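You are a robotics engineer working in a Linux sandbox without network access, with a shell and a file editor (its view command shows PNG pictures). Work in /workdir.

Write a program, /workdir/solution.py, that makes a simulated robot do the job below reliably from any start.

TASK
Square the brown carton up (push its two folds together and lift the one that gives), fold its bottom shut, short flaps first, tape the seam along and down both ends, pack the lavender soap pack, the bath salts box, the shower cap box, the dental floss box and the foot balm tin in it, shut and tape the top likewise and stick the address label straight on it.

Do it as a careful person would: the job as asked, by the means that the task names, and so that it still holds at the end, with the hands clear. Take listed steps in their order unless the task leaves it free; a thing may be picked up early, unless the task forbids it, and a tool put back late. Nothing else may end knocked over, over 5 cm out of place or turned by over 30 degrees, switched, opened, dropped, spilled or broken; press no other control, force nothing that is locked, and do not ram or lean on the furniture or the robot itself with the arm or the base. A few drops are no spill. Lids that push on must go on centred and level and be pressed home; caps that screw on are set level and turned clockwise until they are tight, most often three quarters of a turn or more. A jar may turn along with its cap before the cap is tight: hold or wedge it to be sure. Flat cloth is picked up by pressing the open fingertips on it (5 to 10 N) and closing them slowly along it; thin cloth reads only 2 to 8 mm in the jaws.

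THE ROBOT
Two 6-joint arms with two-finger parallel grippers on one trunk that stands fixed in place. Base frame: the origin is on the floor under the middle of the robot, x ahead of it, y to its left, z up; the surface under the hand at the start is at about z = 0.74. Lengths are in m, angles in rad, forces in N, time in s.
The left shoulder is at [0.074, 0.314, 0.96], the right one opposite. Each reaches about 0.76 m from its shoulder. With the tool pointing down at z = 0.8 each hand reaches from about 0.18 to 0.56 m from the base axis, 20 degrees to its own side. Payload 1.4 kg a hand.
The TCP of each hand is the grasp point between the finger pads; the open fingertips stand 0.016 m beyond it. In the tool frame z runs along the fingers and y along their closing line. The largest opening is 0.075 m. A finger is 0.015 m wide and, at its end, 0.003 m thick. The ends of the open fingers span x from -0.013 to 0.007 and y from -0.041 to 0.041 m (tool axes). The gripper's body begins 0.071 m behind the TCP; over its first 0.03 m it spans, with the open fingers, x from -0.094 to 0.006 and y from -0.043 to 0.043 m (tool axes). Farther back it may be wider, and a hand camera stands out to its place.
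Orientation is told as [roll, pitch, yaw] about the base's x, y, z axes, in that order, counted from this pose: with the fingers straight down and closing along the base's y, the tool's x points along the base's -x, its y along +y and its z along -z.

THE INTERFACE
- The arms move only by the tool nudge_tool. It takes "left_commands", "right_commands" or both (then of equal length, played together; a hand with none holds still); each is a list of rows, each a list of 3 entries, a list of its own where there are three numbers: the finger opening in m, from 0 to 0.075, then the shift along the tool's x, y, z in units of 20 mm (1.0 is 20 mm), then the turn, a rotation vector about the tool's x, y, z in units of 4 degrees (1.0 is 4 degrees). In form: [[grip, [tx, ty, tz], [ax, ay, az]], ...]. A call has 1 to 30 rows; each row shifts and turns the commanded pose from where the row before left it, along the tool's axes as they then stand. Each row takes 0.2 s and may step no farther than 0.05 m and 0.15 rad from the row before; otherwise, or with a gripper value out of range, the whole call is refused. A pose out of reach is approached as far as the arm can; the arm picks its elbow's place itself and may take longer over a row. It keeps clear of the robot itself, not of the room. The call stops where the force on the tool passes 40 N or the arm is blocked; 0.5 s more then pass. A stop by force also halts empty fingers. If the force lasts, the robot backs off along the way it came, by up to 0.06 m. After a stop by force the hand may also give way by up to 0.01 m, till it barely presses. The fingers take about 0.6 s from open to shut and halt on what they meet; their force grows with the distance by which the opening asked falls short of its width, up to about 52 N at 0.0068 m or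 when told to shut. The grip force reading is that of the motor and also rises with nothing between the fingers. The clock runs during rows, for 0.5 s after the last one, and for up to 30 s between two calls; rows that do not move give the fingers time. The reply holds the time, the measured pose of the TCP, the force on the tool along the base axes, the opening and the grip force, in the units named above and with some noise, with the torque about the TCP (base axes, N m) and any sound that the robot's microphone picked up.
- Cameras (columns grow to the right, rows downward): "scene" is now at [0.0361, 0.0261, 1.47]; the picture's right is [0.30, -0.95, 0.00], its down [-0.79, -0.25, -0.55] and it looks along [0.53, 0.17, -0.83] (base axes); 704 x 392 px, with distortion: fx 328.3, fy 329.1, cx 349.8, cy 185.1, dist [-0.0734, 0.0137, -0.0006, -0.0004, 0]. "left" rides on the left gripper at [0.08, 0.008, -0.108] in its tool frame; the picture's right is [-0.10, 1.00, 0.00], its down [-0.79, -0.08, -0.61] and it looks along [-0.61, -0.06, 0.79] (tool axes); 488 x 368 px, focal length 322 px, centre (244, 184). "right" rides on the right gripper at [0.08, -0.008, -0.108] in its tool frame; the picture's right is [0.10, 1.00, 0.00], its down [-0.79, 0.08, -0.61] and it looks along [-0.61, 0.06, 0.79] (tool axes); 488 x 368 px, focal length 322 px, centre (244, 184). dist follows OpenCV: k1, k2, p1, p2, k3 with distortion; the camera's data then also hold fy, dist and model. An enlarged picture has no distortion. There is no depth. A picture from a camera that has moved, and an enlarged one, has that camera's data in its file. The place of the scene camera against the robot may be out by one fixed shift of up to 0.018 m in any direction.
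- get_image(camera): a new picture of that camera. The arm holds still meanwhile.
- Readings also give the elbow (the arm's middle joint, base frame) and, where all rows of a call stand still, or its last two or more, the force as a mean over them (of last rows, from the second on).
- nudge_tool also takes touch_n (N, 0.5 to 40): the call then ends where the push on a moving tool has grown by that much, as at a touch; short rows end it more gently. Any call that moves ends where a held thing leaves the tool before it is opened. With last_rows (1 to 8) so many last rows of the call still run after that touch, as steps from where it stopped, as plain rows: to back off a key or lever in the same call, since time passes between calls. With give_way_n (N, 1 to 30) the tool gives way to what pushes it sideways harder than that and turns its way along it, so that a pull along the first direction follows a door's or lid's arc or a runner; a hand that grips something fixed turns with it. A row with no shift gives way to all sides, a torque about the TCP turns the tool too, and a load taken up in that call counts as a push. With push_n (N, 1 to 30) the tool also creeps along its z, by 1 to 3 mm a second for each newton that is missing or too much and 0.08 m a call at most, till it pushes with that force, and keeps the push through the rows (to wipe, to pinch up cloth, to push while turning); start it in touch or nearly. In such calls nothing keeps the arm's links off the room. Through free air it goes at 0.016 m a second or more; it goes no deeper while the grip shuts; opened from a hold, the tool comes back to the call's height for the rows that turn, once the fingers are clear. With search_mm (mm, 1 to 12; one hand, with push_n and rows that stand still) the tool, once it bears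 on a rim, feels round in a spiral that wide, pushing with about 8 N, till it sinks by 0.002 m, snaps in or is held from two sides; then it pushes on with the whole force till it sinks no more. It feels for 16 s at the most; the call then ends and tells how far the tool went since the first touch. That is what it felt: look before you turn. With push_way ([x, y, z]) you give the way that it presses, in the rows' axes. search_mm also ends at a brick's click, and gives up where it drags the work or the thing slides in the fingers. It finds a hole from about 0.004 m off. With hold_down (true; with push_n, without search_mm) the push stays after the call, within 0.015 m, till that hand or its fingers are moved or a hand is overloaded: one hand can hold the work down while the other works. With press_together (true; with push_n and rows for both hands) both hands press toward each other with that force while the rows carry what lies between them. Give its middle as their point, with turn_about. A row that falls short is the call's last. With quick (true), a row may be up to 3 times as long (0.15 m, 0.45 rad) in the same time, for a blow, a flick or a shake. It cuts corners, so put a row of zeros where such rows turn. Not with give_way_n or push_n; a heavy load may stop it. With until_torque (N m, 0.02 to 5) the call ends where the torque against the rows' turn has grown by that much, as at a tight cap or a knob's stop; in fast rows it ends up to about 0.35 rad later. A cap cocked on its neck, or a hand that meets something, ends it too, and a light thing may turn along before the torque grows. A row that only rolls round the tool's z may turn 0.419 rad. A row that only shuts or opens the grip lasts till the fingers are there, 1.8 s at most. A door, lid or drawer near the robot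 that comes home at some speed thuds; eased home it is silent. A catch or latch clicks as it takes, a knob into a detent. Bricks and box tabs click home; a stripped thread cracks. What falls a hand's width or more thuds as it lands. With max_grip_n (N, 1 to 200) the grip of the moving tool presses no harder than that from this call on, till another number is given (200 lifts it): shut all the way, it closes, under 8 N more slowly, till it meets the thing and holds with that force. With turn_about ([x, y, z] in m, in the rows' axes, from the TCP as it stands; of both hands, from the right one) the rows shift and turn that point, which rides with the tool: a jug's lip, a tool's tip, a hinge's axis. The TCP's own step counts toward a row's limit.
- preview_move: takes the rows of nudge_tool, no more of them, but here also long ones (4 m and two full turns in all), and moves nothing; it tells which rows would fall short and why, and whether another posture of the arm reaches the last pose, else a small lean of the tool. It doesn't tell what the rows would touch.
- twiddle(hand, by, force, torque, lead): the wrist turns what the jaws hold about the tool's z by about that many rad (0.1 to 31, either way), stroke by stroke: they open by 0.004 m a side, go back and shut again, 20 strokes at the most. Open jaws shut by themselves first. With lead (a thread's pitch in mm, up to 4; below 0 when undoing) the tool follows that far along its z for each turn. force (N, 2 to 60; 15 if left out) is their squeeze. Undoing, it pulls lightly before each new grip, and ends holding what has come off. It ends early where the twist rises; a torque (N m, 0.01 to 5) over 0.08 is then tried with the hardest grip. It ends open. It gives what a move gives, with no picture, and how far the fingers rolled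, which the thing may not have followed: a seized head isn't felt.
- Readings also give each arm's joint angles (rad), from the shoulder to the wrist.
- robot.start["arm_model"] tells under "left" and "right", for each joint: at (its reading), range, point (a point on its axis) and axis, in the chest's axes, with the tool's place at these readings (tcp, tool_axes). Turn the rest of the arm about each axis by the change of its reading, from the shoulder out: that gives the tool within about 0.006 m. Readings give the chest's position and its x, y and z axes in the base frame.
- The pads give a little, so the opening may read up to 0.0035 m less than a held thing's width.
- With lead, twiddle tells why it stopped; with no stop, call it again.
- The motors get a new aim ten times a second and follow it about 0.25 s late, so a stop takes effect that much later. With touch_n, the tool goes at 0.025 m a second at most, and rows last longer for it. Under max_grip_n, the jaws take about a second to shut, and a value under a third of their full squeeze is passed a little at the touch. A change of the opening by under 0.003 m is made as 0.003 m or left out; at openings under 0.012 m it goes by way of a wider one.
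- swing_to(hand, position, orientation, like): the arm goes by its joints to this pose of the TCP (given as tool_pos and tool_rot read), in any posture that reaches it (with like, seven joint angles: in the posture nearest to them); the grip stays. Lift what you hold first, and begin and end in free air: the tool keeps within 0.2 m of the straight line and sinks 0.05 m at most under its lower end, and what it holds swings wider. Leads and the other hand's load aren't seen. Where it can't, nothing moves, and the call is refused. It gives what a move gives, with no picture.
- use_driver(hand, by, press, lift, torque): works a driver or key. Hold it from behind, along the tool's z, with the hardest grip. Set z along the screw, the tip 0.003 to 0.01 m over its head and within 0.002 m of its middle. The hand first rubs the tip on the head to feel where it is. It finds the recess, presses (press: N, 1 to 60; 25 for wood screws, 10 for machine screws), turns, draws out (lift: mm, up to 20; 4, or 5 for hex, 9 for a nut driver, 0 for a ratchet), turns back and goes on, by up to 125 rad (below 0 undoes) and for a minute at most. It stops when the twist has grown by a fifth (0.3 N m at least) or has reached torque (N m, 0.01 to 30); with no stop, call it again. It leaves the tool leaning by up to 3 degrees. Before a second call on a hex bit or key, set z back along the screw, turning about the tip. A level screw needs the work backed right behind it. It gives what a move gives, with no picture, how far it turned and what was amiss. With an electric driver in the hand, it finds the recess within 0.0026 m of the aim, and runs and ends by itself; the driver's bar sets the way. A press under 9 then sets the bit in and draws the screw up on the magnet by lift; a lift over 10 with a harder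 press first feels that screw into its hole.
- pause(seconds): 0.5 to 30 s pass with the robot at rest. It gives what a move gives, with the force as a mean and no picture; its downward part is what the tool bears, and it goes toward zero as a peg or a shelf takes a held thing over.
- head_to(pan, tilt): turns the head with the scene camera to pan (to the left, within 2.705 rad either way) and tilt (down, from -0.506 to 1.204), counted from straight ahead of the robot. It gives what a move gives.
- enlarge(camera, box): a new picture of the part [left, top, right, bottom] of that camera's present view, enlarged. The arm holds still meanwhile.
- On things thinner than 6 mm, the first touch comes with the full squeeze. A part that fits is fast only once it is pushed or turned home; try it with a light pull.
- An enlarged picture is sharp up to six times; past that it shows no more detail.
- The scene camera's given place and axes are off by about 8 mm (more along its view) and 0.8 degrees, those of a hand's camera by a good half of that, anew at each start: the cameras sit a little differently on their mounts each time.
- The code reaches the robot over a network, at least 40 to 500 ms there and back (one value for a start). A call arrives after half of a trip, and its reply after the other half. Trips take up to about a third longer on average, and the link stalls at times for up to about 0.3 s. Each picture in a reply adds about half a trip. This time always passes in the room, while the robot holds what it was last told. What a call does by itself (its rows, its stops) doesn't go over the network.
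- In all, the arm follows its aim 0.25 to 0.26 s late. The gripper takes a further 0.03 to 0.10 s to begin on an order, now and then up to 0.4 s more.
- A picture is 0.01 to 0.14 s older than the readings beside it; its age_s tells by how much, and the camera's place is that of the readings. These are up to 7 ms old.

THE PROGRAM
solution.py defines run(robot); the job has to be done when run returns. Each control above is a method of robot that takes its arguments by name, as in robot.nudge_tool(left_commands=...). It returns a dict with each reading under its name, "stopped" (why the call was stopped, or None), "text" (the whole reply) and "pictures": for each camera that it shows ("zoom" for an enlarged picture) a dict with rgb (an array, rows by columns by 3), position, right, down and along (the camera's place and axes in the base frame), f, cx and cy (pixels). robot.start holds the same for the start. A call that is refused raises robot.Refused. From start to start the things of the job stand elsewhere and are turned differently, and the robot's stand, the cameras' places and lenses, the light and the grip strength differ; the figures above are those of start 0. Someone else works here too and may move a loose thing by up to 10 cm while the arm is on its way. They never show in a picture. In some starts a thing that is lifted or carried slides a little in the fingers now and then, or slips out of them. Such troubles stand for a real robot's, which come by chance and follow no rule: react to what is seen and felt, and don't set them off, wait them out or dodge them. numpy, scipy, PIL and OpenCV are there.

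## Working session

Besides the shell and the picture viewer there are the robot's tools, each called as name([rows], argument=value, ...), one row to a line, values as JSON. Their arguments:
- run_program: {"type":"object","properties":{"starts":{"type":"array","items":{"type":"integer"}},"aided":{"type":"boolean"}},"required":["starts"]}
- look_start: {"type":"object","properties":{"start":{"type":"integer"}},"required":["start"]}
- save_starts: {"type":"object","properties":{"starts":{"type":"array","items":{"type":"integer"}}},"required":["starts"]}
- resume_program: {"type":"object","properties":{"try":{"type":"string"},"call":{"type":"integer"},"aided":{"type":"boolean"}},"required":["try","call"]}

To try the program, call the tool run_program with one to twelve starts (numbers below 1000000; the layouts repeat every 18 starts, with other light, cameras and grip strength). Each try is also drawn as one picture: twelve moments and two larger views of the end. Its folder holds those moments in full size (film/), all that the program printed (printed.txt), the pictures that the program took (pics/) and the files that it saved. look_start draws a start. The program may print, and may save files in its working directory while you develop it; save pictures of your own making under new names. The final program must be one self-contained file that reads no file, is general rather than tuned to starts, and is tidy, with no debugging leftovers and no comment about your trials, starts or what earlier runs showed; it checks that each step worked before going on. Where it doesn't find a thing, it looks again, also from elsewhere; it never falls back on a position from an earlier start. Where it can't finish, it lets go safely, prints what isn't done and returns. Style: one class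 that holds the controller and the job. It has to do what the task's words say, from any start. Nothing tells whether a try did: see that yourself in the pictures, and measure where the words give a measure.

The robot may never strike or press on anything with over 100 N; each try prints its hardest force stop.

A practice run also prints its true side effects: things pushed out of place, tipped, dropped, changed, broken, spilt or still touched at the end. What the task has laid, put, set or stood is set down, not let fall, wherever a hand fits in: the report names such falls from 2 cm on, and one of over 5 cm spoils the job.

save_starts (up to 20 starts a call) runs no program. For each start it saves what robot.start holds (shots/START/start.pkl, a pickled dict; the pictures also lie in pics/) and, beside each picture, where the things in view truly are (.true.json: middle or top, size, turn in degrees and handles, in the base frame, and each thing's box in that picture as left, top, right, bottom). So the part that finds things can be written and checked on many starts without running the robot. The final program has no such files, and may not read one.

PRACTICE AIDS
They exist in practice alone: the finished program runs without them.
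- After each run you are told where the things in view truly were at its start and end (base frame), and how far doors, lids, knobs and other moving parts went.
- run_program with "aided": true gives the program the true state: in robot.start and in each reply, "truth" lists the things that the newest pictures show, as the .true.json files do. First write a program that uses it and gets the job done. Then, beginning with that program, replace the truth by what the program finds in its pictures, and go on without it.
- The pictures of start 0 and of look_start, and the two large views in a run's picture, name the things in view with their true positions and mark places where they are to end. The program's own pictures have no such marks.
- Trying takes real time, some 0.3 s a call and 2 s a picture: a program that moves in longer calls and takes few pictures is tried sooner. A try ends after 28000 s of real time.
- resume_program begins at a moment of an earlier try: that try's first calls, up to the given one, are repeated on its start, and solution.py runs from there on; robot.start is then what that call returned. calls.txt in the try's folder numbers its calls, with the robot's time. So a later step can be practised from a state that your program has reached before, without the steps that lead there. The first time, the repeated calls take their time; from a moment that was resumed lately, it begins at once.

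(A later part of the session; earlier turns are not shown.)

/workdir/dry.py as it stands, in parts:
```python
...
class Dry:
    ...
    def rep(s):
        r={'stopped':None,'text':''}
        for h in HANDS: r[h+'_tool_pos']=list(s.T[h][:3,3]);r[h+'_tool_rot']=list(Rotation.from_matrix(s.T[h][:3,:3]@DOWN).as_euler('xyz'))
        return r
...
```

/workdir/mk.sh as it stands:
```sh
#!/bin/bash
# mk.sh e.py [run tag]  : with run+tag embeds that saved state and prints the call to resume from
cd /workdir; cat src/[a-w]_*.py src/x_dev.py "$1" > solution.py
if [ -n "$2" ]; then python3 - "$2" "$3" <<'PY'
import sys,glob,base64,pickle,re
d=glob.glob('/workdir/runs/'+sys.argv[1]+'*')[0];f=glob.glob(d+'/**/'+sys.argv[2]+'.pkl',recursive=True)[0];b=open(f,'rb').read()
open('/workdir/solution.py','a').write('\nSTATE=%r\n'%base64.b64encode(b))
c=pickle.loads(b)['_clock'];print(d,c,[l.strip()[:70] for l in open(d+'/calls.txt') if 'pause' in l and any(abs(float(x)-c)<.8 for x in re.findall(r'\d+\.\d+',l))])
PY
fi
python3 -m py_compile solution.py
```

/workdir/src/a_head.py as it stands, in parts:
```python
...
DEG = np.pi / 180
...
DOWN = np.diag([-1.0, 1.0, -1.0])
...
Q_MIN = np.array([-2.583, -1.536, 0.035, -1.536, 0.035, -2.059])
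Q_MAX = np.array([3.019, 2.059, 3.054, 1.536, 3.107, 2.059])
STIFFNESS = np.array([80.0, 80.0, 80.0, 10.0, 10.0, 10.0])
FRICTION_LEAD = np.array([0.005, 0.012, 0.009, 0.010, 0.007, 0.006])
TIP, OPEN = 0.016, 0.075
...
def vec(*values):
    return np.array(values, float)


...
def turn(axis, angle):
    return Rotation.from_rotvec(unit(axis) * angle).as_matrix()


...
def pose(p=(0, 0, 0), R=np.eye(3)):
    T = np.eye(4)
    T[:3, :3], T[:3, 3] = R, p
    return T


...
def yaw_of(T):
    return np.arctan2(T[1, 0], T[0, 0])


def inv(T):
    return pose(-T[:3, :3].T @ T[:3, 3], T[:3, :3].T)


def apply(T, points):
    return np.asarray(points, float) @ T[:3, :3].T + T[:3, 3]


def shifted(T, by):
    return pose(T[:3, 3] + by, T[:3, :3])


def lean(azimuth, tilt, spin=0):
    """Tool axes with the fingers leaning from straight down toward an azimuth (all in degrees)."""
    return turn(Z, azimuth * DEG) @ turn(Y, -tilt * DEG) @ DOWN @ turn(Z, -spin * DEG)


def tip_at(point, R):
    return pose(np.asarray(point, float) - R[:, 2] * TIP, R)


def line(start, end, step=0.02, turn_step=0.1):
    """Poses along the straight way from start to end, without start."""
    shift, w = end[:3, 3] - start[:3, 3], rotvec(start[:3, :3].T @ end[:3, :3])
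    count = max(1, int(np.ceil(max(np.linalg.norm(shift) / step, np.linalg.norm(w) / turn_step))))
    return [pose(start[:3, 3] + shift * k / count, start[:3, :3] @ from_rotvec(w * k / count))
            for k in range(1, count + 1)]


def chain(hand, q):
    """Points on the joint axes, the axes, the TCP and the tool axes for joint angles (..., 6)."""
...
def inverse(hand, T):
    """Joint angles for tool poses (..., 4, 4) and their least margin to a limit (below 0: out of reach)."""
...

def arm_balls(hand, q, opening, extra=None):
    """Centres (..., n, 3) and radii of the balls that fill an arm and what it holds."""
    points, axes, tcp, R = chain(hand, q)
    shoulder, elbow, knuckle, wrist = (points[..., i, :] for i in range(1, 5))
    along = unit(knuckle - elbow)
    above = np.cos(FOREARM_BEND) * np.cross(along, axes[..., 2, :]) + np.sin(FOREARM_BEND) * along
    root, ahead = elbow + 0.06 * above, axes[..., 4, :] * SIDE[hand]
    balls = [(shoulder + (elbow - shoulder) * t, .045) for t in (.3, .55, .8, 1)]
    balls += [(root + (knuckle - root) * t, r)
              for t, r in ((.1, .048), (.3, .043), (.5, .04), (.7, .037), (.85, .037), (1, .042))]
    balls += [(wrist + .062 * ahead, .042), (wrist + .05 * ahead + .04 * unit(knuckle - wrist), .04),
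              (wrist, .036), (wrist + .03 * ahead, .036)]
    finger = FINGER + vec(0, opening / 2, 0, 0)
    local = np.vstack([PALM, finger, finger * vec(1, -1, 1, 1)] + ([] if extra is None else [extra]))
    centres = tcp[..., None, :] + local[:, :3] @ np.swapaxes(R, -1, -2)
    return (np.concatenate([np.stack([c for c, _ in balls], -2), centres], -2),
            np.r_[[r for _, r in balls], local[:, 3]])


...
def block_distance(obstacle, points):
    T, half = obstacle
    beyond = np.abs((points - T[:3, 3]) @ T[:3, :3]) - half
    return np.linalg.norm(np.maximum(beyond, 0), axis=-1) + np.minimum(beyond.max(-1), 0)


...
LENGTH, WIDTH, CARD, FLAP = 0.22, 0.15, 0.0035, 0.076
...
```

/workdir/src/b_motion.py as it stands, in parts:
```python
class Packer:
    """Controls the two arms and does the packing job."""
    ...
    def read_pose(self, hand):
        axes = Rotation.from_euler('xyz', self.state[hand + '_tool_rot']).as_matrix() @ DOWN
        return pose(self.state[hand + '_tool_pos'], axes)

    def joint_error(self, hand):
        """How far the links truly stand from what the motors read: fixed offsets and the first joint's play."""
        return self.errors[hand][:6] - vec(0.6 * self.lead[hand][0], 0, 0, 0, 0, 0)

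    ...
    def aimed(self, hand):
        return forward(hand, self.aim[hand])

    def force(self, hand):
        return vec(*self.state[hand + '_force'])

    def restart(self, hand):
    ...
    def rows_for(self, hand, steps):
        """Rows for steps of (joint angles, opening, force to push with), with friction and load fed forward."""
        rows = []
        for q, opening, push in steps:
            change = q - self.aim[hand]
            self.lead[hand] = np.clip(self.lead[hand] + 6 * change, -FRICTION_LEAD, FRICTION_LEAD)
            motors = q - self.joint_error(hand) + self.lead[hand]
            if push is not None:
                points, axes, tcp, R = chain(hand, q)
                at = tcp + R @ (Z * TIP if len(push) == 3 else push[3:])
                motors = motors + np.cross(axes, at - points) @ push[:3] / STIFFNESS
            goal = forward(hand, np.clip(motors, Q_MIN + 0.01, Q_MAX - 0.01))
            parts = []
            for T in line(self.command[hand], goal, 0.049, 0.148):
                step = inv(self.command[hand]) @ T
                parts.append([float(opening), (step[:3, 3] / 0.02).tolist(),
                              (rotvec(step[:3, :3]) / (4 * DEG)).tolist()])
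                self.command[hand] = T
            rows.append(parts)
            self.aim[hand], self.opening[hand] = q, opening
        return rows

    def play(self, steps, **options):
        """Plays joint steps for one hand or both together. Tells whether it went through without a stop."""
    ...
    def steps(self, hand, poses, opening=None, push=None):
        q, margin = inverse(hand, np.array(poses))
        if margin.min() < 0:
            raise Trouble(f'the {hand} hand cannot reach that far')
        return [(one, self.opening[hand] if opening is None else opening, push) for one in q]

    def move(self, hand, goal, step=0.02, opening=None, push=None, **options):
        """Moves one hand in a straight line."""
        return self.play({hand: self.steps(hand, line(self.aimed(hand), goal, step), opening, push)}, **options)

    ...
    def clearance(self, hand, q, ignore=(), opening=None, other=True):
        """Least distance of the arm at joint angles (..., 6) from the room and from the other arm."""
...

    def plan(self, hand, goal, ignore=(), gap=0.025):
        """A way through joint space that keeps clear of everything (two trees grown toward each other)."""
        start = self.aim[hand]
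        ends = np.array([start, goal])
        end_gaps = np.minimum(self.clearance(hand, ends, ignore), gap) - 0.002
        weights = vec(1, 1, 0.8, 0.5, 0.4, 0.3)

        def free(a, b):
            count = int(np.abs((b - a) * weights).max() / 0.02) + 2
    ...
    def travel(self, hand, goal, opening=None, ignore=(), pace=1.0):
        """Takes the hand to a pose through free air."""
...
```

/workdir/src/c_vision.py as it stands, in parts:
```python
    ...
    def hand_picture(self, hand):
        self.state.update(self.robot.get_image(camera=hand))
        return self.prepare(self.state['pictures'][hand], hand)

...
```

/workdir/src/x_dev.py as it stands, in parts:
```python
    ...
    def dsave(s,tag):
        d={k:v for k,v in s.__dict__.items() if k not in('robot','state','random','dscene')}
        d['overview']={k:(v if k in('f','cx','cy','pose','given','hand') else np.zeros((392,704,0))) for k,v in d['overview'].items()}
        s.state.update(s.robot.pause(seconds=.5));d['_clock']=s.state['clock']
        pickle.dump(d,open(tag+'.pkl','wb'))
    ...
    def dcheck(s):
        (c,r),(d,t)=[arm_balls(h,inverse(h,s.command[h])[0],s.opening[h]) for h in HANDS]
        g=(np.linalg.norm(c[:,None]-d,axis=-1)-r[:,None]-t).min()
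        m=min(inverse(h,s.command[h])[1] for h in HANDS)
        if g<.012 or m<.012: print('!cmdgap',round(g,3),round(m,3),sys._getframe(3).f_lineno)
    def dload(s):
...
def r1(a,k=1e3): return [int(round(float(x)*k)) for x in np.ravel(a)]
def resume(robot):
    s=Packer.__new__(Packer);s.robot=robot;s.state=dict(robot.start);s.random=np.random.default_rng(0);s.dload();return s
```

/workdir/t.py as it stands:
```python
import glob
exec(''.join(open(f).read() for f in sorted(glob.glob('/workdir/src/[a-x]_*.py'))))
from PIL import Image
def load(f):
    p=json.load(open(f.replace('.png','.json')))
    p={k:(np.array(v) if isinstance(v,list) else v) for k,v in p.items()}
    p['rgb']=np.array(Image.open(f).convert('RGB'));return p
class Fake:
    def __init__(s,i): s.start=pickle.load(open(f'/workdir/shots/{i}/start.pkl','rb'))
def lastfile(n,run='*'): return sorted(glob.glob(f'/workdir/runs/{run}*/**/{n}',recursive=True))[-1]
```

```bash
cd /workdir
python3 - <<'E'
f='/workdir/src/b_motion.py';s=open(f).read()
s=s.replace("""    def force(self, hand):
        return vec(*self.state[hand + '_force'])
""","""    def force(self, hand, point=Z * TIP):
        \"\"\"The force on a point of the tool, from how far each joint is bent away from its command.\"\"\"
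        q = inverse(hand, self.read_pose(hand))[0]
        points, axes, tcp, R = chain(hand, q)
        bent = (q - inverse(hand, self.command[hand])[0] + self.lead[hand]) / FRICTION_LEAD
        levers = np.cross(axes, tcp + R @ point - points) / (STIFFNESS * FRICTION_LEAD)[:, None]
        return np.linalg.lstsq(levers, bent, rcond=None)[0]
""")
s=s.replace("""                at = tcp + R @ (Z * TIP if len(push) == 3 else push[3:])
                motors = motors + np.cross(axes, at - points) @ push[:3] / STIFFNESS
""","""                at = tcp + R @ (Z * TIP if len(push) == 3 else push[3:6])
                torques = np.cross(axes, at - points) @ push[:3] + (axes @ push[6:] if len(push) == 9 else 0)
                motors = motors + torques / STIFFNESS
""")
open(f,'w').write(s)
E
cat > e.py <<'E'
def run(robot):
    s=resume(robot);h='right'
    C=shifted(s.carton,-Z*CARD);P=lambda *a:apply(C,a);u,v=C[:3,0],C[:3,1];az=yaw_of(C)/DEG+90
    R=lean(az,8,90);sg=np.sign(R[:,1]@v)
    def at(p,w,R=R):return pose(p-R@vec(-.003,sg*w/2,TIP),R)
    far=P(.14,-.0555,.012)
    s.travel(h,at(far+Z*.025,OPEN),opening=OPEN);s.move(h,at(far+Z*.004,OPEN),step=.005);s.rep('hov',C=C,w=0);s.hand_picture(h)
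    s.move(h,at(far,OPEN),step=.002);pt=lambda w:vec(-.003,sg*w/2,TIP)
    s.move(h,at(far,OPEN),push=np.r_[-Z*24,pt(OPEN)]);s.rep('press',C=C,w=0)
    s.move(h,at(far,.071),push=np.r_[-Z*24,pt(.071)],opening=.064,max_grip_n=12);s.rep('pinch',C=C,w=0);s.hand_picture(h)
    w=s.state[h+'_grip_width'];print(w,s.state[h+'_finger_force'])
    T0=at(far,.071);H=pose(P(.14,-.0503,.0105))
    for a0,a1 in((0,15),(15,30),(30,45),(45,60)):
        st=[]
        for a in np.linspace(a0,a1,5)[1:]:
            st+=s.steps(h,[H@pose(R=turn(u,-a*DEG))@inv(H)@T0],push=np.r_[-Z*24,pt(.071),-u*min(a/17,1)*.33])
        s.play({h:st});s.rep(a1,C=C,w=.15 if a1==45 else 0);print(s.state[h+'_grip_width'])
    s.move(h,s.aimed(h),opening=OPEN);s.move(h,shifted(s.aimed(h),-s.aimed(h)[:3,2]*.04));s.rep('off',C=C);s.dsave('flap')
E
./mk.sh e.py 029 cal && python3 dry.py 7 | tail -5 | cut -c1-200
```

```text
/workdir/runs/029_start7 61.1 ['32 61.1 s pause']
    st+=s.steps(h,[H@pose(R=turn(u,-a*DEG))@inv(H)@T0],push=np.r_[-Z*24,pt(.071),-u*min(a/17,1)*.33])
        ~~~~~~~^^^^^^^^^^^^^^^^^^^^^^^^^^^^^^^^^^^^^^^^^^^^^^^^^^^^^^^^^^^^^^^^^^^^^^^^^^^^^^^^^^^^^^ "/workdir/solution.py", line 409, in steps
    raise Trouble(f'the {hand} hand cannot reach that far')
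<run_path>.Trouble: the right hand cannot reach that far
```

```bash
cd /workdir && cat > an.py <<'E'
from t import *
for p in ((.36,-.1,.752),(.3,-.2,.752),(.46,-.28,.752),(.25,-.05,.752)):
  for t in (8,-15,-30,-45,-55):
    q,m=inverse('right',tip_at(vec(*p)-vec(.038*np.cos(t*DEG),0,.038*np.sin(t*DEG)),lean(0,t,90)));print(p,t,np.round(q,2),round(m,2))
E
python3 an.py
```

```text
(0.36, -0.1, 0.752) 8 [ 0.8   0.56  2.07  0.42  1.67 -0.78] 0.99
(0.36, -0.1, 0.752) -15 [ 0.67  0.76  1.65  0.94  1.41 -0.92] 0.59
(0.36, -0.1, 0.752) -30 [ 0.6   0.98  1.29  1.32  1.29 -1.04] 0.22
(0.36, -0.1, 0.752) -45 [ 0.55  1.31  0.77  1.78  1.2  -1.17] -0.24
(0.36, -0.1, 0.752) -55 [ 0.52  1.62  0.24  2.17  1.15 -1.25] -0.75
(0.3, -0.2, 0.752) 8 [ 0.68  0.26  2.57  0.21  1.66 -0.89] 0.48
(0.3, -0.2, 0.752) -15 [ 0.52  0.46  2.19  0.72  1.44 -1.06] 0.81
(0.3, -0.2, 0.752) -30 [ 0.45  0.66  1.91  1.05  1.35 -1.17] 0.49
(0.3, -0.2, 0.752) -45 [ 0.4   0.9   1.6   1.38  1.29 -1.28] 0.15
(0.3, -0.2, 0.752) -55 [ 0.37  1.08  1.38  1.61  1.27 -1.35] -0.07
(0.46, -0.28, 0.752) 8 [ 0.19  0.56  2.07  0.38  1.6  -1.38] 0.67
(0.46, -0.28, 0.752) -15 [ 0.15  0.84  1.5   1.06  1.53 -1.42] 0.47
(0.46, -0.28, 0.752) -30 [ 0.14  1.14  0.99  1.54  1.5  -1.45] -0.0
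(0.46, -0.28, 0.752) -45 [ 0.13  1.57  0.24  2.11  1.48 -1.48] -0.75
(0.46, -0.28, 0.752) -55 [ 0.12  1.62  0.24  2.24  1.47 -1.5 ] -1.16
(0.25, -0.05, 0.752) 8 [ 1.16  0.51  2.15  0.43  1.7  -0.41] 0.91
(0.25, -0.05, 0.752) -15 [ 0.97  0.62  1.89  0.78  1.36 -0.61] 0.76
(0.25, -0.05, 0.752) -30 [ 0.87  0.79  1.65  1.06  1.18 -0.77] 0.48
(0.25, -0.05, 0.752) -45 [ 0.79  1.    1.36  1.39  1.05 -0.95] 0.15
(0.25, -0.05, 0.752) -55 [ 0.75  1.19  1.12  1.64  0.98 -1.08] -0.11
```

```bash
cd /workdir && sed -i "s/((0,15),(15,30),(30,45),(45,60))/((0,12),(12,24),(24,38))/; s/a1==45/a1==38/" e.py && ./mk.sh e.py 029 cal && python3 dry.py 7 | tail -5 | cut -c1-200
```

```text
/workdir/runs/029_start7 61.1 ['32 61.1 s pause']
dry ok 10 calls []
```

resume_program(try="029_start7", call=32, aided=true)

```text
start 7: the program ran to its end; ended at 78 s after 15 calls; force stops 0; side effects: none; picture: runs/034_start7/film.png
truly, at the start (base frame, m): brown carton middle [0.426, 0.039, 0.742], turned -92.0 degrees; lavender soap pack middle [0.353, 0.226, 0.754], turned 92.0 degrees; brown carton inside top [0.381, 0.041, 0.818], turned -92.0 degrees; bath salts box middle [0.33, 0.336, 0.759], turned 92.0 degrees; shower cap box middle [0.433, 0.288, 0.751], turned -112.0 degrees; dental floss box middle [0.385, 0.445, 0.75], turned 28.0 degrees; foot balm tin middle [0.248, 0.269, 0.752], turned 164.0 degrees; address label middle [0.635, -0.202, 0.815], turned -69.0 degrees; blue tape gun middle [0.433, -0.408, 0.769], turned -7.0 degrees; brown carton left bottom flap middle [0.342, 0.078, 0.748], turned to 0.0 degrees (shut 90.0, open 0.0); brown carton right bottom flap middle [0.333, -0.142, 0.744], turned to -0.0 degrees (shut 90.0, open 0.0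); brown carton left wall middle [0.427, 0.074, 0.748], turned to 2.0 degrees (shut 90.0, open 0.0); brown carton front bottom flap middle [0.337, 0.043, 0.742], turned to 0.0 degrees (shut 90.0, open 0.0); brown carton right wall middle [0.418, -0.146, 0.744], turned to 2.0 degrees (shut 90.0, open 0.0); brown carton back bottom flap middle [0.331, -0.107, 0.751], turned to 0.0 degrees (shut 90.0, open 0.0); brown carton back wall middle [0.419, -0.111, 0.751], turned to 178.0 degrees (shut 90.0, open 0.0)
truly, at the end (base frame, m): brown carton middle [0.425, 0.038, 0.742], turned -92.0 degrees; lavender soap pack middle [0.353, 0.226, 0.754], turned 92.0 degrees; brown carton inside top [0.381, 0.04, 0.818], turned -92.0 degrees; bath salts box middle [0.33, 0.336, 0.759], turned 92.0 degrees; shower cap box middle [0.433, 0.288, 0.751], turned -112.0 degrees; dental floss box middle [0.385, 0.445, 0.75], turned 28.0 degrees; foot balm tin middle [0.248, 0.269, 0.752], turned 164.0 degrees; brown carton back bottom flap middle [0.331, -0.108, 0.759], turned to -11.9 degrees (shut 90.0, open 0.0); brown carton back wall middle [0.419, -0.111, 0.751], turned to 178.0 degrees (shut 90.0, open 0.0); brown carton right bottom flap middle [0.333, -0.143, 0.744], turned to 0.1 degrees (shut 90.0, open 0.0); brown carton back top flap middle [0.508, -0.115, 0.751], turned to -0.0 degrees (shut 90.0, open 0.0); brown carton front bottom flap middle [0.336, 0.042, 0.742], turned to 0.1 degrees (shut 90.0, open 0.0); brown carton left bottom flap middle [0.342, 0.077, 0.748], turned to 0.0 degrees (shut 90.0, open 0.0); brown carton left wall middle [0.427, 0.073, 0.748], turned to 2.0 degrees (shut 90.0, open 0.0); brown carton front top flap middle [0.514, 0.035, 0.742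], turned to 0.0 degrees (shut 90.0, open 0.0); brown carton left top flap middle [0.511, 0.07, 0.748], turned to 0.0 degrees (shut 90.0, open 0.0)
truly, parts that move: brown carton left bottom flap turns from 90 (shut) to 0 (open) degrees: 0 at the start, 0 to 0 on the way, 0 at the end; brown carton right bottom flap turns from 90 (shut) to 0 (open) degrees: -0 at the start, -0 to 0.1 on the way, 0.1 at the end; brown carton left wall turns from 90 (shut) to 0 (open) degrees: 2 at the start, 2 to 2 on the way, 2 at the end; brown carton front bottom flap turns from 90 (shut) to 0 (open) degrees: 0 at the start, 0 to 0.1 on the way, 0.1 at the end; brown carton right wall turns from 90 (shut) to 0 (open) degrees: 2 at the start, 2 to 2 on the way, 2 at the end; brown carton back bottom flap turns from 90 (shut) to 0 (open) degrees: 0 at the start, -38 to 0.3 on the way, -11.9 at the end; brown carton back wall turns from 90 (shut) to 0 (open) degrees: 178 at the start, 178 to 178 on the way, 178 at the end; brown carton back top flap turns from 90 (shut) to 0 (open) degrees: 0 at the start, 0 to 0 on the way, -0 at the end
hov l[-371,-191,263]F[0,0,0] r[143,-93,11]F[0,0,0] C[426,39,742]y-92t0 RW=2 
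press l[-371,-191,263]F[0,0,1] r[144,-99,2]F[0,3,24] C[426,38,746]y-93t2 LW=2 
pinch l[-371,-191,263]F[0,0,1] r[144,-97,3]F[0,2,26] C[426,38,746]y-93t2 LW=2 
0.0703 14.8
12 l[-371,-191,263]F[0,0,1] r[144,-96,11]F[0,4,23] BBF=-11.4 C[426,38,746]y-93t2 LW=2 
0.0702
24 l[-371,-191,263]F[0,0,1] r[144,-92,19]F[0,4,22] BBF=-23.8 C[426,38,746]y-93t2 LW=2 
0.0702
38 l[-371,-191,263]F[0,0,1] r[144,-87,28]F[0,3,21] BBF=-38 C[426,38,746]y-93t2 LW=2 
0.0702
off l[-371,-191,263]F[0,0,1] r[141,-64,70]F[0,0,1] BBF=-11.9 C[425,38,742]y-92t0 LW=2
```

```bash
cd /workdir
cat > e.py <<'E'
def run(robot):
    s=resume(robot)
    C=shifted(s.carton,-Z*CARD);P=lambda *a:apply(C,a);u,v=C[:3,0],C[:3,1]
    RR=lean(88,20,0);RL=lean(-15,50,-90)
    s.travel('right',tip_at(P(.285,-.04,.04),RR),opening=0,)
    s.travel('left',tip_at(P(.07,-.15,.04),RL),opening=0)
    s.move('left',tip_at(P(.07,-.14,.013),RL),step=.005);s.rep('hov',C=C,w=0)
    s.move('left',tip_at(P(.065,-.09,.012),RL),step=.004);s.rep('in',C=C,w=0)
    s.move('left',tip_at(P(.065,-.09,.005),RL),step=.003);s.move('left',s.aimed('left'),push=-Z*22);s.rep('pin',C=C)
    s.move('right',tip_at(P(.28,-.04,.001),RR),step=.005)
    s.move('right',tip_at(P(.262,-.04,.001),RR),step=.005);s.rep('fold',C=C,w=0);s.dsave('pin')
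    for a in (2,6,12,20,30,45):
        e=P(.111+.15*np.cos(a*DEG),-.04,.15*np.sin(a*DEG)-.004)
        s.play({'right':s.steps('right',line(s.aimed('right'),tip_at(e,RR),.004),push=-u*8+Z*(a>2)*2),'left':s.steps('left',[s.aimed('left')],push=-Z*22+u*3)});s.rep(a,C=C,w=.2 if a in(20,45) else 0)
E
./mk.sh e.py 034 flap && python3 dry.py 7 | tail -5 | cut -c1-200
```

```text
/workdir/runs/034_start7 77.8 ['47 77.8 s pause']
dry ok 14 calls []
```

resume_program(try="034_start7", call=47, aided=true)

```text
start 7: the program ran to its end; ended at 108 s after 18 calls; force stops 0; side effects: pc carton back bottom is still touched; picture: runs/035_start7/film.png
truly, at the start (base frame, m): brown carton middle [0.426, 0.039, 0.742], turned -92.0 degrees; lavender soap pack middle [0.353, 0.226, 0.754], turned 92.0 degrees; brown carton inside top [0.381, 0.041, 0.818], turned -92.0 degrees; bath salts box middle [0.33, 0.336, 0.759], turned 92.0 degrees; shower cap box middle [0.433, 0.288, 0.751], turned -112.0 degrees; dental floss box middle [0.385, 0.445, 0.75], turned 28.0 degrees; foot balm tin middle [0.248, 0.269, 0.752], turned 164.0 degrees; address label middle [0.635, -0.202, 0.815], turned -69.0 degrees; blue tape gun middle [0.433, -0.408, 0.769], turned -7.0 degrees; brown carton left bottom flap middle [0.342, 0.078, 0.748], turned to 0.0 degrees (shut 90.0, open 0.0); brown carton right bottom flap middle [0.333, -0.142, 0.744], turned to -0.0 degrees (shut 90.0, open 0.0); brown carton left wall middle [0.427, 0.074, 0.748], turned to 2.0 degrees (shut 90.0, open 0.0); brown carton front bottom flap middle [0.337, 0.043, 0.742], turned to 0.0 degrees (shut 90.0, open 0.0); brown carton right wall middle [0.418, -0.146, 0.744], turned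 to 2.0 degrees (shut 90.0, open 0.0); brown carton back bottom flap middle [0.331, -0.107, 0.751], turned to 0.0 degrees (shut 90.0, open 0.0); brown carton back wall middle [0.419, -0.111, 0.751], turned to 178.0 degrees (shut 90.0, open 0.0)
truly, at the end (base frame, m): brown carton middle [0.418, 0.07, 0.743], turned -87.0 degrees; lavender soap pack middle [0.353, 0.226, 0.754], turned 92.0 degrees; brown carton inside top [0.372, 0.068, 0.819], turned -87.0 degrees; bath salts box middle [0.33, 0.336, 0.759], turned 92.0 degrees; shower cap box middle [0.433, 0.288, 0.751], turned -112.0 degrees; dental floss box middle [0.385, 0.445, 0.75], turned 28.0 degrees; foot balm tin middle [0.248, 0.269, 0.752], turned 164.0 degrees; address label middle [0.635, -0.202, 0.815], turned -69.0 degrees; brown carton front bottom flap middle [0.33, 0.066, 0.742], turned to 1.3 degrees (shut 90.0, open 0.0); brown carton back bottom flap middle [0.337, -0.084, 0.751], turned to -0.8 degrees (shut 90.0, open 0.0); brown carton left bottom flap middle [0.332, 0.101, 0.748], turned to -0.8 degrees (shut 90.0, open 0.0); brown carton back wall middle [0.425, -0.08, 0.752], turned to 178.0 degrees (shut 90.0, open 0.0); brown carton left wall middle [0.417, 0.105, 0.749], turned to 2.0 degrees (shut 90.0, open 0.0); brown carton back top flap middle [0.514, -0.076, 0.754], turned to 0.0 degrees (shut 90.0, open 0.0); brown carton front top flap middle [0.507, 0.074, 0.745], turned to 0.0 degrees (shut 90.0, open 0.0); brown carton left top flap middle [0.501, 0.109, 0.751], turned to 0.0 degrees (shut 90.0, open 0.0)
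truly, parts that move: brown carton left bottom flap turns from 90 (shut) to 0 (open) degrees: 0 at the start, -0.8 to 0 on the way, -0.8 at the end; brown carton right bottom flap turns from 90 (shut) to 0 (open) degrees: -0 at the start, -0 to 1.1 on the way, 1.1 at the end; brown carton left wall turns from 90 (shut) to 0 (open) degrees: 2 at the start, 2 to 2 on the way, 2 at the end; brown carton front bottom flap turns from 90 (shut) to 0 (open) degrees: 0 at the start, 0 to 1.3 on the way, 1.3 at the end; brown carton right wall turns from 90 (shut) to 0 (open) degrees: 2 at the start, 2 to 2 on the way, 2 at the end; brown carton back bottom flap turns from 90 (shut) to 0 (open) degrees: 0 at the start, -38 to 0.3 on the way, -0.8 at the end; brown carton back wall turns from 90 (shut) to 0 (open) degrees: 178 at the start, 178 to 178 on the way, 178 at the end; brown carton back top flap turns from 90 (shut) to 0 (open) degrees: 0 at the start, 0 to 0 on the way, 0 at the end
hov l[62,-118,44]F[-2,11,-7] r[286,-39,39]F[0,0,-1] BBF=-11.9 C[425,38,742]y-92t0 LW=2 RW=2 
in l[52,-67,46]F[-3,10,-7] r[286,-39,39]F[0,0,0] BBF=-11.9 C[425,38,742]y-92t0 LW=2 RW=2 
pin l[44,-86,11]F[-2,8,7] r[286,-39,39]F[0,0,0] BBF=-1.3 C[425,39,743]y-92t1 FBF=1 LBF=-0.6 LW=2 RBF=0.9 RW=2 
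fold l[44,-86,11]F[-2,9,7] r[269,-39,1]F[1,0,1] BBF=-1.2 C[425,39,743]y-92t1 FBF=1 LBF=-0.6 LW=2 RBF=0.9 RW=2 
2 l[52,-86,11]F[-4,9,8] r[238,-30,7]F[4,1,0] BBF=-0.8 C[419,70,743]y-87t1 FBF=1.3 LBF=-0.8 LW=2 RBF=1.1 RW=2 
6 l[52,-86,11]F[-4,9,7] r[224,-29,22]F[1,0,-1] BBF=-0.8 C[418,70,743]y-87t1 FBF=1.3 LBF=-0.8 LW=2 RBF=1.1 RW=2 
12 l[52,-86,11]F[-4,9,7] r[221,-28,38]F[1,0,-1] BBF=-0.8 C[418,70,743]y-87t1 FBF=1.3 LBF=-0.8 LW=2 RBF=1.1 RW=2 
20 l[52,-86,11]F[-4,9,7] r[214,-29,59]F[1,0,-1] BBF=-0.8 C[418,70,743]y-87t1 FBF=1.3 LBF=-0.8 LW=2 RBF=1.1 RW=2 
30 l[52,-86,11]F[-4,8,7] r[200,-30,84]F[0,0,-2] BBF=-0.8 C[418,70,743]y-87t1 FBF=1.3 LBF=-0.8 LW=2 RBF=1.1 RW=2 
45 l[52,-86,11]F[-4,8,8] r[173,-30,117]F[0,0,-1] BBF=-0.8 C[418,70,743]y-87t1 FBF=1.3 LBF=-0.8 LW=2 RBF=1.1 RW=2
```

```bash
cd /workdir && python3 - <<'E'
f='/workdir/src/b_motion.py';s=open(f).read()
s=s.replace("""            motors = q - self.joint_error(hand) + self.lead[hand]
            if push is not None:
                points, axes, tcp, R = chain(hand, q)
                at = tcp + R @ (Z * TIP if len(push) == 3 else push[3:6])
                torques = np.cross(axes, at - points) @ push[:3] + (axes @ push[6:] if len(push) == 9 else 0)
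                motors = motors + torques / STIFFNESS
""","""            motors = q - self.joint_error(hand) + self.lead[hand] + bend_for(hand, q, push)
""")
s=s.replace("""    def plan(self, hand, goal""","""    def rate(self, hand, ways, ignore=('tips',), opening=None, push=None, other=True):
        \"\"\"How much room each of some ways (n, poses, 4, 4) leaves: to obstacles, and to joint limits (a tenth).\"\"\"
        q, margin = inverse(hand, np.asarray(ways))
        room = np.minimum(margin.min(1), 0.5) / 10
        good = room > 0
        room[good] = np.minimum(room[good], self.clearance(hand, q[good], ignore, opening, other).min(1))
        if push is not None:
            good = room > 0
            q = q[good] + bend_for(hand, q[good], push)
            own = [name for name in self.room if name not in ('plate', 'mast')]
            room[good] = np.minimum(room[good], np.minimum(self.clearance(hand, q, own, opening, other),
                                                           np.minimum(q - Q_MIN, Q_MAX - q).min(-1) / 10).min(1))
        return room

    def plan(self, hand, goal""")
open(f,'w').write(s)
f='/workdir/src/a_head.py';s=open(f).read()
s=s.replace("""def arm_balls(""","""def bend_for(hand, q, push):
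    \"\"\"How far the joints give under a push: a force, then its place on the tool, then a moment.\"\"\"
    if push is None:
        return 0
    points, axes, tcp, R = chain(hand, q)
    at = tcp + R @ (Z * TIP if len(push) == 3 else push[3:6])
    torques = np.cross(axes, at[..., None, :] - points) @ push[:3]
    return (torques + (axes @ push[6:] if len(push) == 9 else 0)) / STIFFNESS


def arm_balls(""")
open(f,'w').write(s)
f='/workdir/src/x_dev.py';s=open(f).read()
s=s.replace("""        if g<.012 or m<.012: print('!cmdgap',round(g,3),round(m,3),sys._getframe(3).f_lineno)""","""        p=min((block_distance(s.room[n],a[4:])-b[4:]).min() for n in('plate','mast') for a,b in((c,r),(d,t)))
        f=sys._getframe()
        while f.f_back and f.f_code.co_name!='run':f=f.f_back
        if g<.012 or m<.012 or p<.008: print('!cmdgap',r1([g,m,p]),f.f_lineno)""")
open(f,'w').write(s)
E
./mk.sh e.py 034 flap && python3 dry.py 7 | tail -5 | cut -c1-300
cat > an.py <<'E'
from t import *
import itertools
s=Packer(Fake(7));s.aim['right']=inverse('right',pose((.3,-.45,1),DOWN))[0]
for x,y in((.3,0),(.3,-.15),(.335,-.025),(.38,-.2),(.43,-.2)):
    o=[]
    for az in(-10,-30,-50):
        for t in range(55,10,-5):
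            sp=range(-180,180,15);r=s.rate('left',[[tip_at((x,y,.745),lean(az,t,p)),tip_at((x-.04,y,.77),lean(az,t,p))] for p in sp],opening=0,push=-Z*22)
            if r.max()>.012:o.append((az,t,[p for p,k in zip(sp,r) if k>.012][::2]));break
    print(x,y,o)
E
python3 an.py
```

```text
/workdir/runs/034_start7 77.8 ['47 77.8 s pause']
dry ok 14 calls ['!cmdgap [150, 686, -45] 738', '!cmdgap [150, 686, -54] 739', '!cmdgap [118, 686, -4] 740', '!cmdgap [121, 686, -8] 741', '!cmdgap [167, 686, -31] 741', '!cmdgap [152, 715, -31] 742', '!cmdgap [146, 775, -31] 743', '!cmdgap [133, 778, -33] 746', '!cmdgap [136, 780, -33] 746', '!cmdg
0.3 0 [(-10, 15, [-90, -60]), (-30, 15, [-75, -45]), (-50, 25, [-30])]
0.3 -0.15 [(-10, 20, [-60]), (-30, 20, [-45]), (-50, 30, [-15])]
0.335 -0.025 [(-10, 35, [-45]), (-30, 40, [0]), (-50, 50, [30, 60])]
0.38 -0.2 [(-10, 50, [-30, 45]), (-30, 55, [45]), (-50, 55, [45, 75])]
0.43 -0.2 [(-10, 55, [-90, -60, 45]), (-30, 55, [-90, -60, 45, 75]), (-50, 55, [-90, -60, 45, 75])]
```

```bash
cd /workdir && cat > e.py <<'E'
def run(robot):
    s=resume(robot);h='right'
    C=shifted(s.carton,-Z*CARD);P=lambda *a:apply(C,a);u,v=C[:3,0],C[:3,1];az=yaw_of(C)/DEG+90
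    R=turn(u,8*DEG)@turn(v,45*DEG)@lean(az,0,90);sg=np.sign(R[:,1]@v);print('!',R[:,2])
    pt=lambda w:vec(.003,sg*w/2,TIP)
    def at(p,w,R=R):return pose(p-R@pt(w),R)
    far=P(.14,-.0555,.012)
    s.travel(h,at(far+Z*.025,OPEN),opening=OPEN);s.move(h,at(far+Z*.004,OPEN),step=.005);s.rep('hov',C=C,w=0)
    s.move(h,at(far,OPEN),step=.002)
    s.move(h,at(far,OPEN),push=np.r_[-Z*20,pt(OPEN)])
    s.move(h,at(far,.071),push=np.r_[-Z*20,pt(.071)],opening=.064,max_grip_n=12);s.rep('pinch',C=C,w=0)
    T0=at(far,.071);H=pose(P(.14,-.0503,.0105))
    for a0,a1 in((0,25),(25,45),(45,60)):
        st=[]
        for a in np.linspace(a0,a1,6)[1:]:
            st+=s.steps(h,[H@pose(R=turn(u,-a*DEG))@inv(H)@T0],push=np.r_[-Z*20,pt(.071),-u*a/60*.4])
        s.play({h:st});s.rep(a1,C=C,w=0);print(s.state[h+'_grip_width'])
    s.move(h,s.aimed(h),opening=OPEN);s.move(h,shifted(s.aimed(h),-s.aimed(h)[:3,2]*.05));s.rep('off',C=C,w=0)
    RR=lean(92,20,0);RL=lean(-15,52,-75)
    s.travel('right',tip_at(P(.285,-.045,.04),RR),opening=0,max_grip_n=200) if 0 else s.travel('right',tip_at(P(.285,-.045,.04),RR),opening=0)
    s.travel('left',tip_at(P(.07,-.15,.04),RL),opening=0)
    s.move('left',tip_at(P(.07,-.14,.015),RL),step=.005)
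    s.move('left',tip_at(P(.065,-.085,.013),RL),step=.004);s.rep('in',C=C,w=0)
    s.move('left',tip_at(P(.065,-.085,.005),RL),step=.003);s.move('left',s.aimed('left'),push=-Z*24);s.rep('pin',C=C)
    s.move('right',tip_at(P(.28,-.045,.001),RR),step=.005)
    s.move('right',tip_at(P(.262,-.045,.001),RR),step=.005);s.rep('fold',C=C,w=0);s.dsave('pin')
    for a in (2,6,12,20,30,45):
        e=P(.111+.15*np.cos(a*DEG),-.045,.15*np.sin(a*DEG)-.004)
        s.play({'right':s.steps('right',line(s.aimed('right'),tip_at(e,RR),.004),push=-u*8+Z*(a>2)*2),'left':s.steps('left',[s.aimed('left')],push=-Z*24+u*3)});s.rep(a,C=C,w=.2 if a in(20,45) else 0)
E
./mk.sh e.py 021 cal && python3 dry.py 1 | tail -5 | cut -c1-300
```

```text
/workdir/runs/021_start1 73.5 ['33 73.5 s pause']
    st+=s.steps(h,[H@pose(R=turn(u,-a*DEG))@inv(H)@T0],push=np.r_[-Z*20,pt(.071),-u*a/60*.4])
        ~~~~~~~^^^^^^^^^^^^^^^^^^^^^^^^^^^^^^^^^^^^^^^^^^^^^^^^^^^^^^^^^^^^^^^^^^^^^^^^^^^^^^ "/workdir/solution.py", line 414, in steps
    raise Trouble(f'the {hand} hand cannot reach that far')
<run_path>.Trouble: the right hand cannot reach that far
```

```bash
cd /workdir && sed -i "s/turn(v,45\*DEG)/turn(v,30*DEG)/; s/((0,25),(25,45),(45,60))/((0,20),(20,33))/" e.py && ./mk.sh e.py 021 cal && python3 dry.py 1 | tail -5 | cut -c1-300
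```

```text
/workdir/runs/021_start1 73.5 ['33 73.5 s pause']
    return self.play({hand: self.steps(hand, line(self.aimed(hand), goal, step), opening, push)}, **options)
                            ~~~~~~~~~~^^^^^^^^^^^^^^^^^^^^^^^^^^^^^^^^^^^^^^^^^^^^^^^^^^^^^^^^^ "/workdir/solution.py", line 414, in steps
    raise Trouble(f'the {hand} hand cannot reach that far')
<run_path>.Trouble: the right hand cannot reach that far
```

```bash
cd /workdir && sed -i "s/s.move(h,shifted(s.aimed(h),-s.aimed(h)\[:3,2\]\*.05))/s.move(h,pose(s.aimed(h)[:3,3]+Z*.035-v*.01,R))/" e.py && ./mk.sh e.py 021 cal && python3 dry.py 1 | tail -5 | cut -c1-300
```

```text
/workdir/runs/021_start1 73.5 ['33 73.5 s pause']
dry ok 23 calls ['! [ 0.0787  0.5083 -0.8576]']
```

resume_program(try="021_start1", call=33, aided=true)

```text
start 1: the program ran to its end; ended at 129 s after 27 calls; force stops 0; side effects: pc carton front bottom is still touched; picture: runs/036_start1/film.png
truly, at the start (base frame, m): brown carton middle [0.517, -0.131, 0.742], turned -85.0 degrees; lavender soap pack middle [0.289, 0.158, 0.754], turned -56.0 degrees; brown carton inside top [0.473, -0.135, 0.818], turned -85.0 degrees; bath salts box middle [0.363, 0.059, 0.759], turned -101.0 degrees; shower cap box middle [0.474, 0.295, 0.751], turned 76.0 degrees; dental floss box middle [0.406, 0.175, 0.75], turned 119.0 degrees; foot balm tin middle [0.486, 0.14, 0.752], turned 167.0 degrees; address label middle [0.692, -0.28, 0.815], turned -90.0 degrees; brown carton left bottom flap middle [0.429, -0.103, 0.748], turned to 0.0 degrees (shut 90.0, open 0.0); brown carton right bottom flap middle [0.448, -0.323, 0.744], turned to -0.0 degrees (shut 90.0, open 0.0); brown carton front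 bottom flap middle [0.428, -0.139, 0.742], turned to 0.0 degrees (shut 90.0, open 0.0); brown carton back bottom flap middle [0.441, -0.288, 0.751], turned to 0.0 degrees (shut 90.0, open 0.0); brown carton left wall middle [0.514, -0.096, 0.748], turned to 2.0 degrees (shut 90.0, open 0.0); blue tape gun middle [0.556, -0.496, 0.769], turned 14.0 degrees; brown carton left top flap middle [0.599, -0.089, 0.748], turned to 0.0 degrees (shut 90.0, open 0.0); brown carton back wall middle [0.53, -0.281, 0.751], turned to 178.0 degrees (shut 90.0, open 0.0)
truly, at the end (base frame, m): brown carton middle [0.542, -0.124, 0.742], turned -90.0 degrees; lavender soap pack middle [0.289, 0.158, 0.754], turned -56.0 degrees; brown carton inside top [0.497, -0.124, 0.819], turned -90.0 degrees; bath salts box middle [0.363, 0.059, 0.759], turned -101.0 degrees; shower cap box middle [0.474, 0.295, 0.751], turned 76.0 degrees; dental floss box middle [0.406, 0.175, 0.75], turned 119.0 degrees; foot balm tin middle [0.486, 0.14, 0.752], turned 167.0 degrees; address label middle [0.692, -0.28, 0.815], turned -90.0 degrees; brown carton back bottom flap middle [0.453, -0.273, 0.759], turned to -11.5 degrees (shut 90.0, open 0.0); brown carton front bottom flap middle [0.453, -0.124, 0.742], turned to -0.1 degrees (shut 90.0, open 0.0); brown carton right bottom flap middle [0.456, -0.309, 0.744], turned to 0.1 degrees (shut 90.0, open 0.0); brown carton left bottom flap middle [0.457, -0.088, 0.748], turned to 0.0 degrees (shut 90.0, open 0.0); brown carton back wall middle [0.541, -0.274, 0.751], turned to 178.0 degrees (shut 90.0, open 0.0); brown carton left wall middle [0.542, -0.089, 0.748], turned to 2.0 degrees (shut 90.0, open 0.0); brown carton back top flap middle [0.63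, -0.274, 0.751], turned to 0.5 degrees (shut 90.0, open 0.0); blue tape gun middle [0.556, -0.496, 0.769], turned 14.0 degrees
truly, parts that move: brown carton left bottom flap turns from 90 (shut) to 0 (open) degrees: 0 at the start, 0 to 0 on the way, 0 at the end; brown carton right bottom flap turns from 90 (shut) to 0 (open) degrees: -0 at the start, -0 to 0.1 on the way, 0.1 at the end; brown carton front bottom flap turns from 90 (shut) to 0 (open) degrees: 0 at the start, -0.1 to 0 on the way, -0.1 at the end; brown carton back bottom flap turns from 90 (shut) to 0 (open) degrees: 0 at the start, -31.6 to 0.3 on the way, -11.5 at the end; brown carton left wall turns from 90 (shut) to 0 (open) degrees: 2 at the start, 2 to 2.4 on the way, 2 at the end; brown carton left top flap turns from 90 (shut) to 0 (open) degrees: 0 at the start, 0 to 0 on the way, 0 at the end; brown carton back wall turns from 90 (shut) to 0 (open) degrees: 178 at the start, 177.6 to 178 on the way, 178 at the end; brown carton back top flap turns from 90 (shut) to 0 (open) degrees: 0 at the start, 0 to 0.6 on the way, 0.5 at the end
! [ 0.0787  0.5083 -0.8576]
hov l[-573,-218,264]F[0,0,0] r[138,-95,13]F[0,0,-1] LW=2 
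pinch l[-573,-218,264]F[0,0,0] r[139,-97,5]F[0,3,18] LW=2 
20 l[-573,-218,264]F[0,0,1] r[140,-93,19]F[0,4,18] BBF=-18.9 LW=2 
0.0688
33 l[-573,-218,264]F[0,0,1] r[140,-88,28]F[0,4,18] BBF=-31.6 LW=2 
0.0688
off l[-573,-218,264]F[0,0,1] r[139,-89,64]F[0,0,0] BBF=-8.9 LW=2 
in l[67,-97,8]F[-1,-3,1] r[286,-44,42]F[0,0,2] BBF=-11.5 LW=2 
pin l[64,-100,-9]F[0,-2,22] r[286,-45,42]F[0,0,2] BBF=-11.6 C[542,-124,742]y-90t0 LW=2 
fold l[64,-100,-9]F[0,-2,23] r[270,-43,2]F[1,0,0] BBF=-11.6 C[542,-124,742]y-90t0 LW=2 
2 l[65,-100,-8]F[-3,-2,23] r[255,-44,2]F[7,1,-1] BBF=-11.6 C[542,-124,742]y-90t0 LW=2 
6 l[65,-100,-8]F[-3,-2,23] r[254,-45,6]F[7,1,-4] BBF=-11.6 BTF=0.6 C[542,-124,742]y-90t0 LW=2.4 
12 l[65,-100,-8]F[-3,-2,23] r[209,-54,29]F[0,0,-1] BBF=-11.5 BTF=0.5 C[542,-124,742]y-90t0 LW=2 
20 l[65,-100,-8]F[-3,-2,23] r[204,-53,50]F[0,0,0] BBF=-11.5 BTF=0.5 C[542,-124,742]y-90t0 LW=2 
30 l[65,-100,-8]F[-3,-2,23] r[194,-52,75]F[0,0,0] BBF=-11.5 BTF=0.5 C[542,-124,742]y-90t0 LW=2 
45 l[65,-100,-8]F[-3,-2,23] r[171,-50,108]F[0,0,0] BBF=-11.5 BTF=0.5 C[542,-124,742]y-90t0 LW=2
```

```bash
cd /workdir && cat > e.py <<'E'
def run(robot):
    s=resume(robot);h='right'
    C=shifted(s.carton,-Z*CARD);P=lambda *a:apply(C,a);u,v=C[:3,0],C[:3,1];az=yaw_of(C)/DEG+90
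    R=turn(u,7*DEG)@turn(v,20*DEG)@lean(az,0,90);sg=np.sign(R[:,1]@v)
    pt=lambda w:vec(.003,sg*w/2,TIP)
    def at(p,w,R=R):return pose(p-R@pt(w),R)
    far=P(.19,-.0555,.0095)
    RL=lean(-15,52,-75)
    s.travel('left',tip_at(P(.065,-.15,.04),RL),opening=0)
    s.travel(h,at(far+Z*.025,OPEN),opening=OPEN);s.move(h,at(far+Z*.004,OPEN),step=.005)
    s.move(h,at(far,OPEN),step=.002)
    s.move(h,at(far,OPEN),push=np.r_[-Z*20,pt(OPEN)])
    s.move(h,at(far,.071),push=np.r_[-Z*20,pt(.071)],opening=.064,max_grip_n=12)
    T0=at(far,.071);H=pose(P(.14,-.0503,.008));st=[]
    for a in np.linspace(0,34,10)[1:]:
        st+=s.steps(h,[H@pose(R=turn(u,-a*DEG))@inv(H)@T0],push=np.r_[-Z*20,pt(.071),-u*a/60*.4])
    s.play({h:st});s.rep('roll',C=C,w=0)
    s.move('left',tip_at(P(.065,-.14,.018),RL),step=.005)
    s.move('left',tip_at(P(.065,-.083,.016),RL),step=.004);s.rep('in',C=C,w=0)
    s.move('left',tip_at(P(.065,-.083,.005),RL),step=.003);s.move('left',s.aimed('left'),push=-Z*24);s.rep('pin',C=C)
    s.move(h,s.aimed(h),opening=OPEN);s.move(h,pose(s.aimed(h)[:3,3]+Z*.035-v*.01,R));s.rep('off',C=C,w=0);s.dsave('pin')
    RR=lean(95,45,-90 if inverse(h,tip_at(P(.26,-.045,0),lean(95,45,-90)))[1]>.2 else 90);print('!',RR[:,0],s.rate(h,[[tip_at(P(.26,-.045,.003),RR),tip_at(P(.11,-.045,.15),RR)]],opening=0))
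    s.travel('right',tip_at(P(.285,-.045,.04),RR),opening=0)
    s.move('right',tip_at(P(.275,-.045,.002),RR),step=.005);s.rep('hov',C=C,w=0)
    s.move('right',tip_at(P(.252,-.045,.002),RR),step=.003);s.rep('fold',C=C,w=0)
    for a in (3,6,12,20,30,45):
        e=P(.11+.137*np.cos(a*DEG),-.045,.137*np.sin(a*DEG)-.002)
        s.move('right',tip_at(e,RR),.003,push=-u*3+Z);s.rep(a,C=C,w=.2 if a in(20,45) else 0)
E
./mk.sh e.py 021 cal && python3 dry.py 1 | tail -5 | cut -c1-300
```

```text
/workdir/runs/021_start1 73.5 ['33 73.5 s pause']
    st+=s.steps(h,[H@pose(R=turn(u,-a*DEG))@inv(H)@T0],push=np.r_[-Z*20,pt(.071),-u*a/60*.4])
        ~~~~~~~^^^^^^^^^^^^^^^^^^^^^^^^^^^^^^^^^^^^^^^^^^^^^^^^^^^^^^^^^^^^^^^^^^^^^^^^^^^^^^ "/workdir/solution.py", line 414, in steps
    raise Trouble(f'the {hand} hand cannot reach that far')
<run_path>.Trouble: the right hand cannot reach that far
```

```bash
cd /workdir && sed -i "s/np.linspace(0,34,10)/np.linspace(0,30,10)/; s/-.14,.018/-.14,.014/; s/-.083,.016/-.087,.013/; s/-.083,.005/-.087,.005/" e.py && ./mk.sh e.py 021 cal && python3 dry.py 1 | tail -5 | cut -c1-300
```

```text
/workdir/runs/021_start1 73.5 ['33 73.5 s pause']
    s.travel('right',tip_at(P(.285,-.045,.04),RR),opening=0)
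    ~~~~~~~~^^^^^^^^^^^^^^^^^^^^^^^^^^^^^^^^^^^^^^^^^^^^^^^^ "/workdir/solution.py", line 513, in travel
    raise Trouble(f'the {hand} hand cannot reach that far')
<run_path>.Trouble: the right hand cannot reach that far
```

```bash
cd /workdir && python3 - <<'E'
s=open('e.py').read()
i=s.index("    RR=lean(95");j=s.index("    s.travel('right',tip_at(P(.285")
s=s[:i]+"""    c=[(a,t,p) for a in (60,70,80,90) for t in (35,40,45) for p in (-90,-70,70,90)]
    r=s.rate(h,[[tip_at(P(.285,-.045,.04),lean(*k)),tip_at(P(.26,-.045,.003),lean(*k)),tip_at(P(.2,-.045,.1),lean(*k))] for k in c],opening=0);k=c[np.argmax(np.minimum(r,.012)*1e4+[a+t for a,t,p in c])];RR=lean(*k);print('!',k,r.max())
"""+s[j:]
open('e.py','w').write(s)
E
./mk.sh e.py 021 cal && python3 dry.py 1 | tail -5 | cut -c1-300
```

```text
/workdir/runs/021_start1 73.5 ['33 73.5 s pause']
dry ok 22 calls ['!cmdgap [7, 322, 45] 744', '!cmdgap [8, 329, 45] 745', '!cmdgap [10, 201, 45] 749', '! (70, 45, -90) 0.03019978867737772']
```

```bash
cd /workdir && sed -i "s/far=P(.19,/far=P(.205,/" e.py && ./mk.sh e.py 021 cal && python3 dry.py 1 | tail -5 | cut -c1-300
```

```text
/workdir/runs/021_start1 73.5 ['33 73.5 s pause']
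dry ok 22 calls ['!cmdgap [11, 278, 45] 744', '!cmdgap [11, 180, 45] 749', '! (70, 45, -90) 0.03019978867737772']
```

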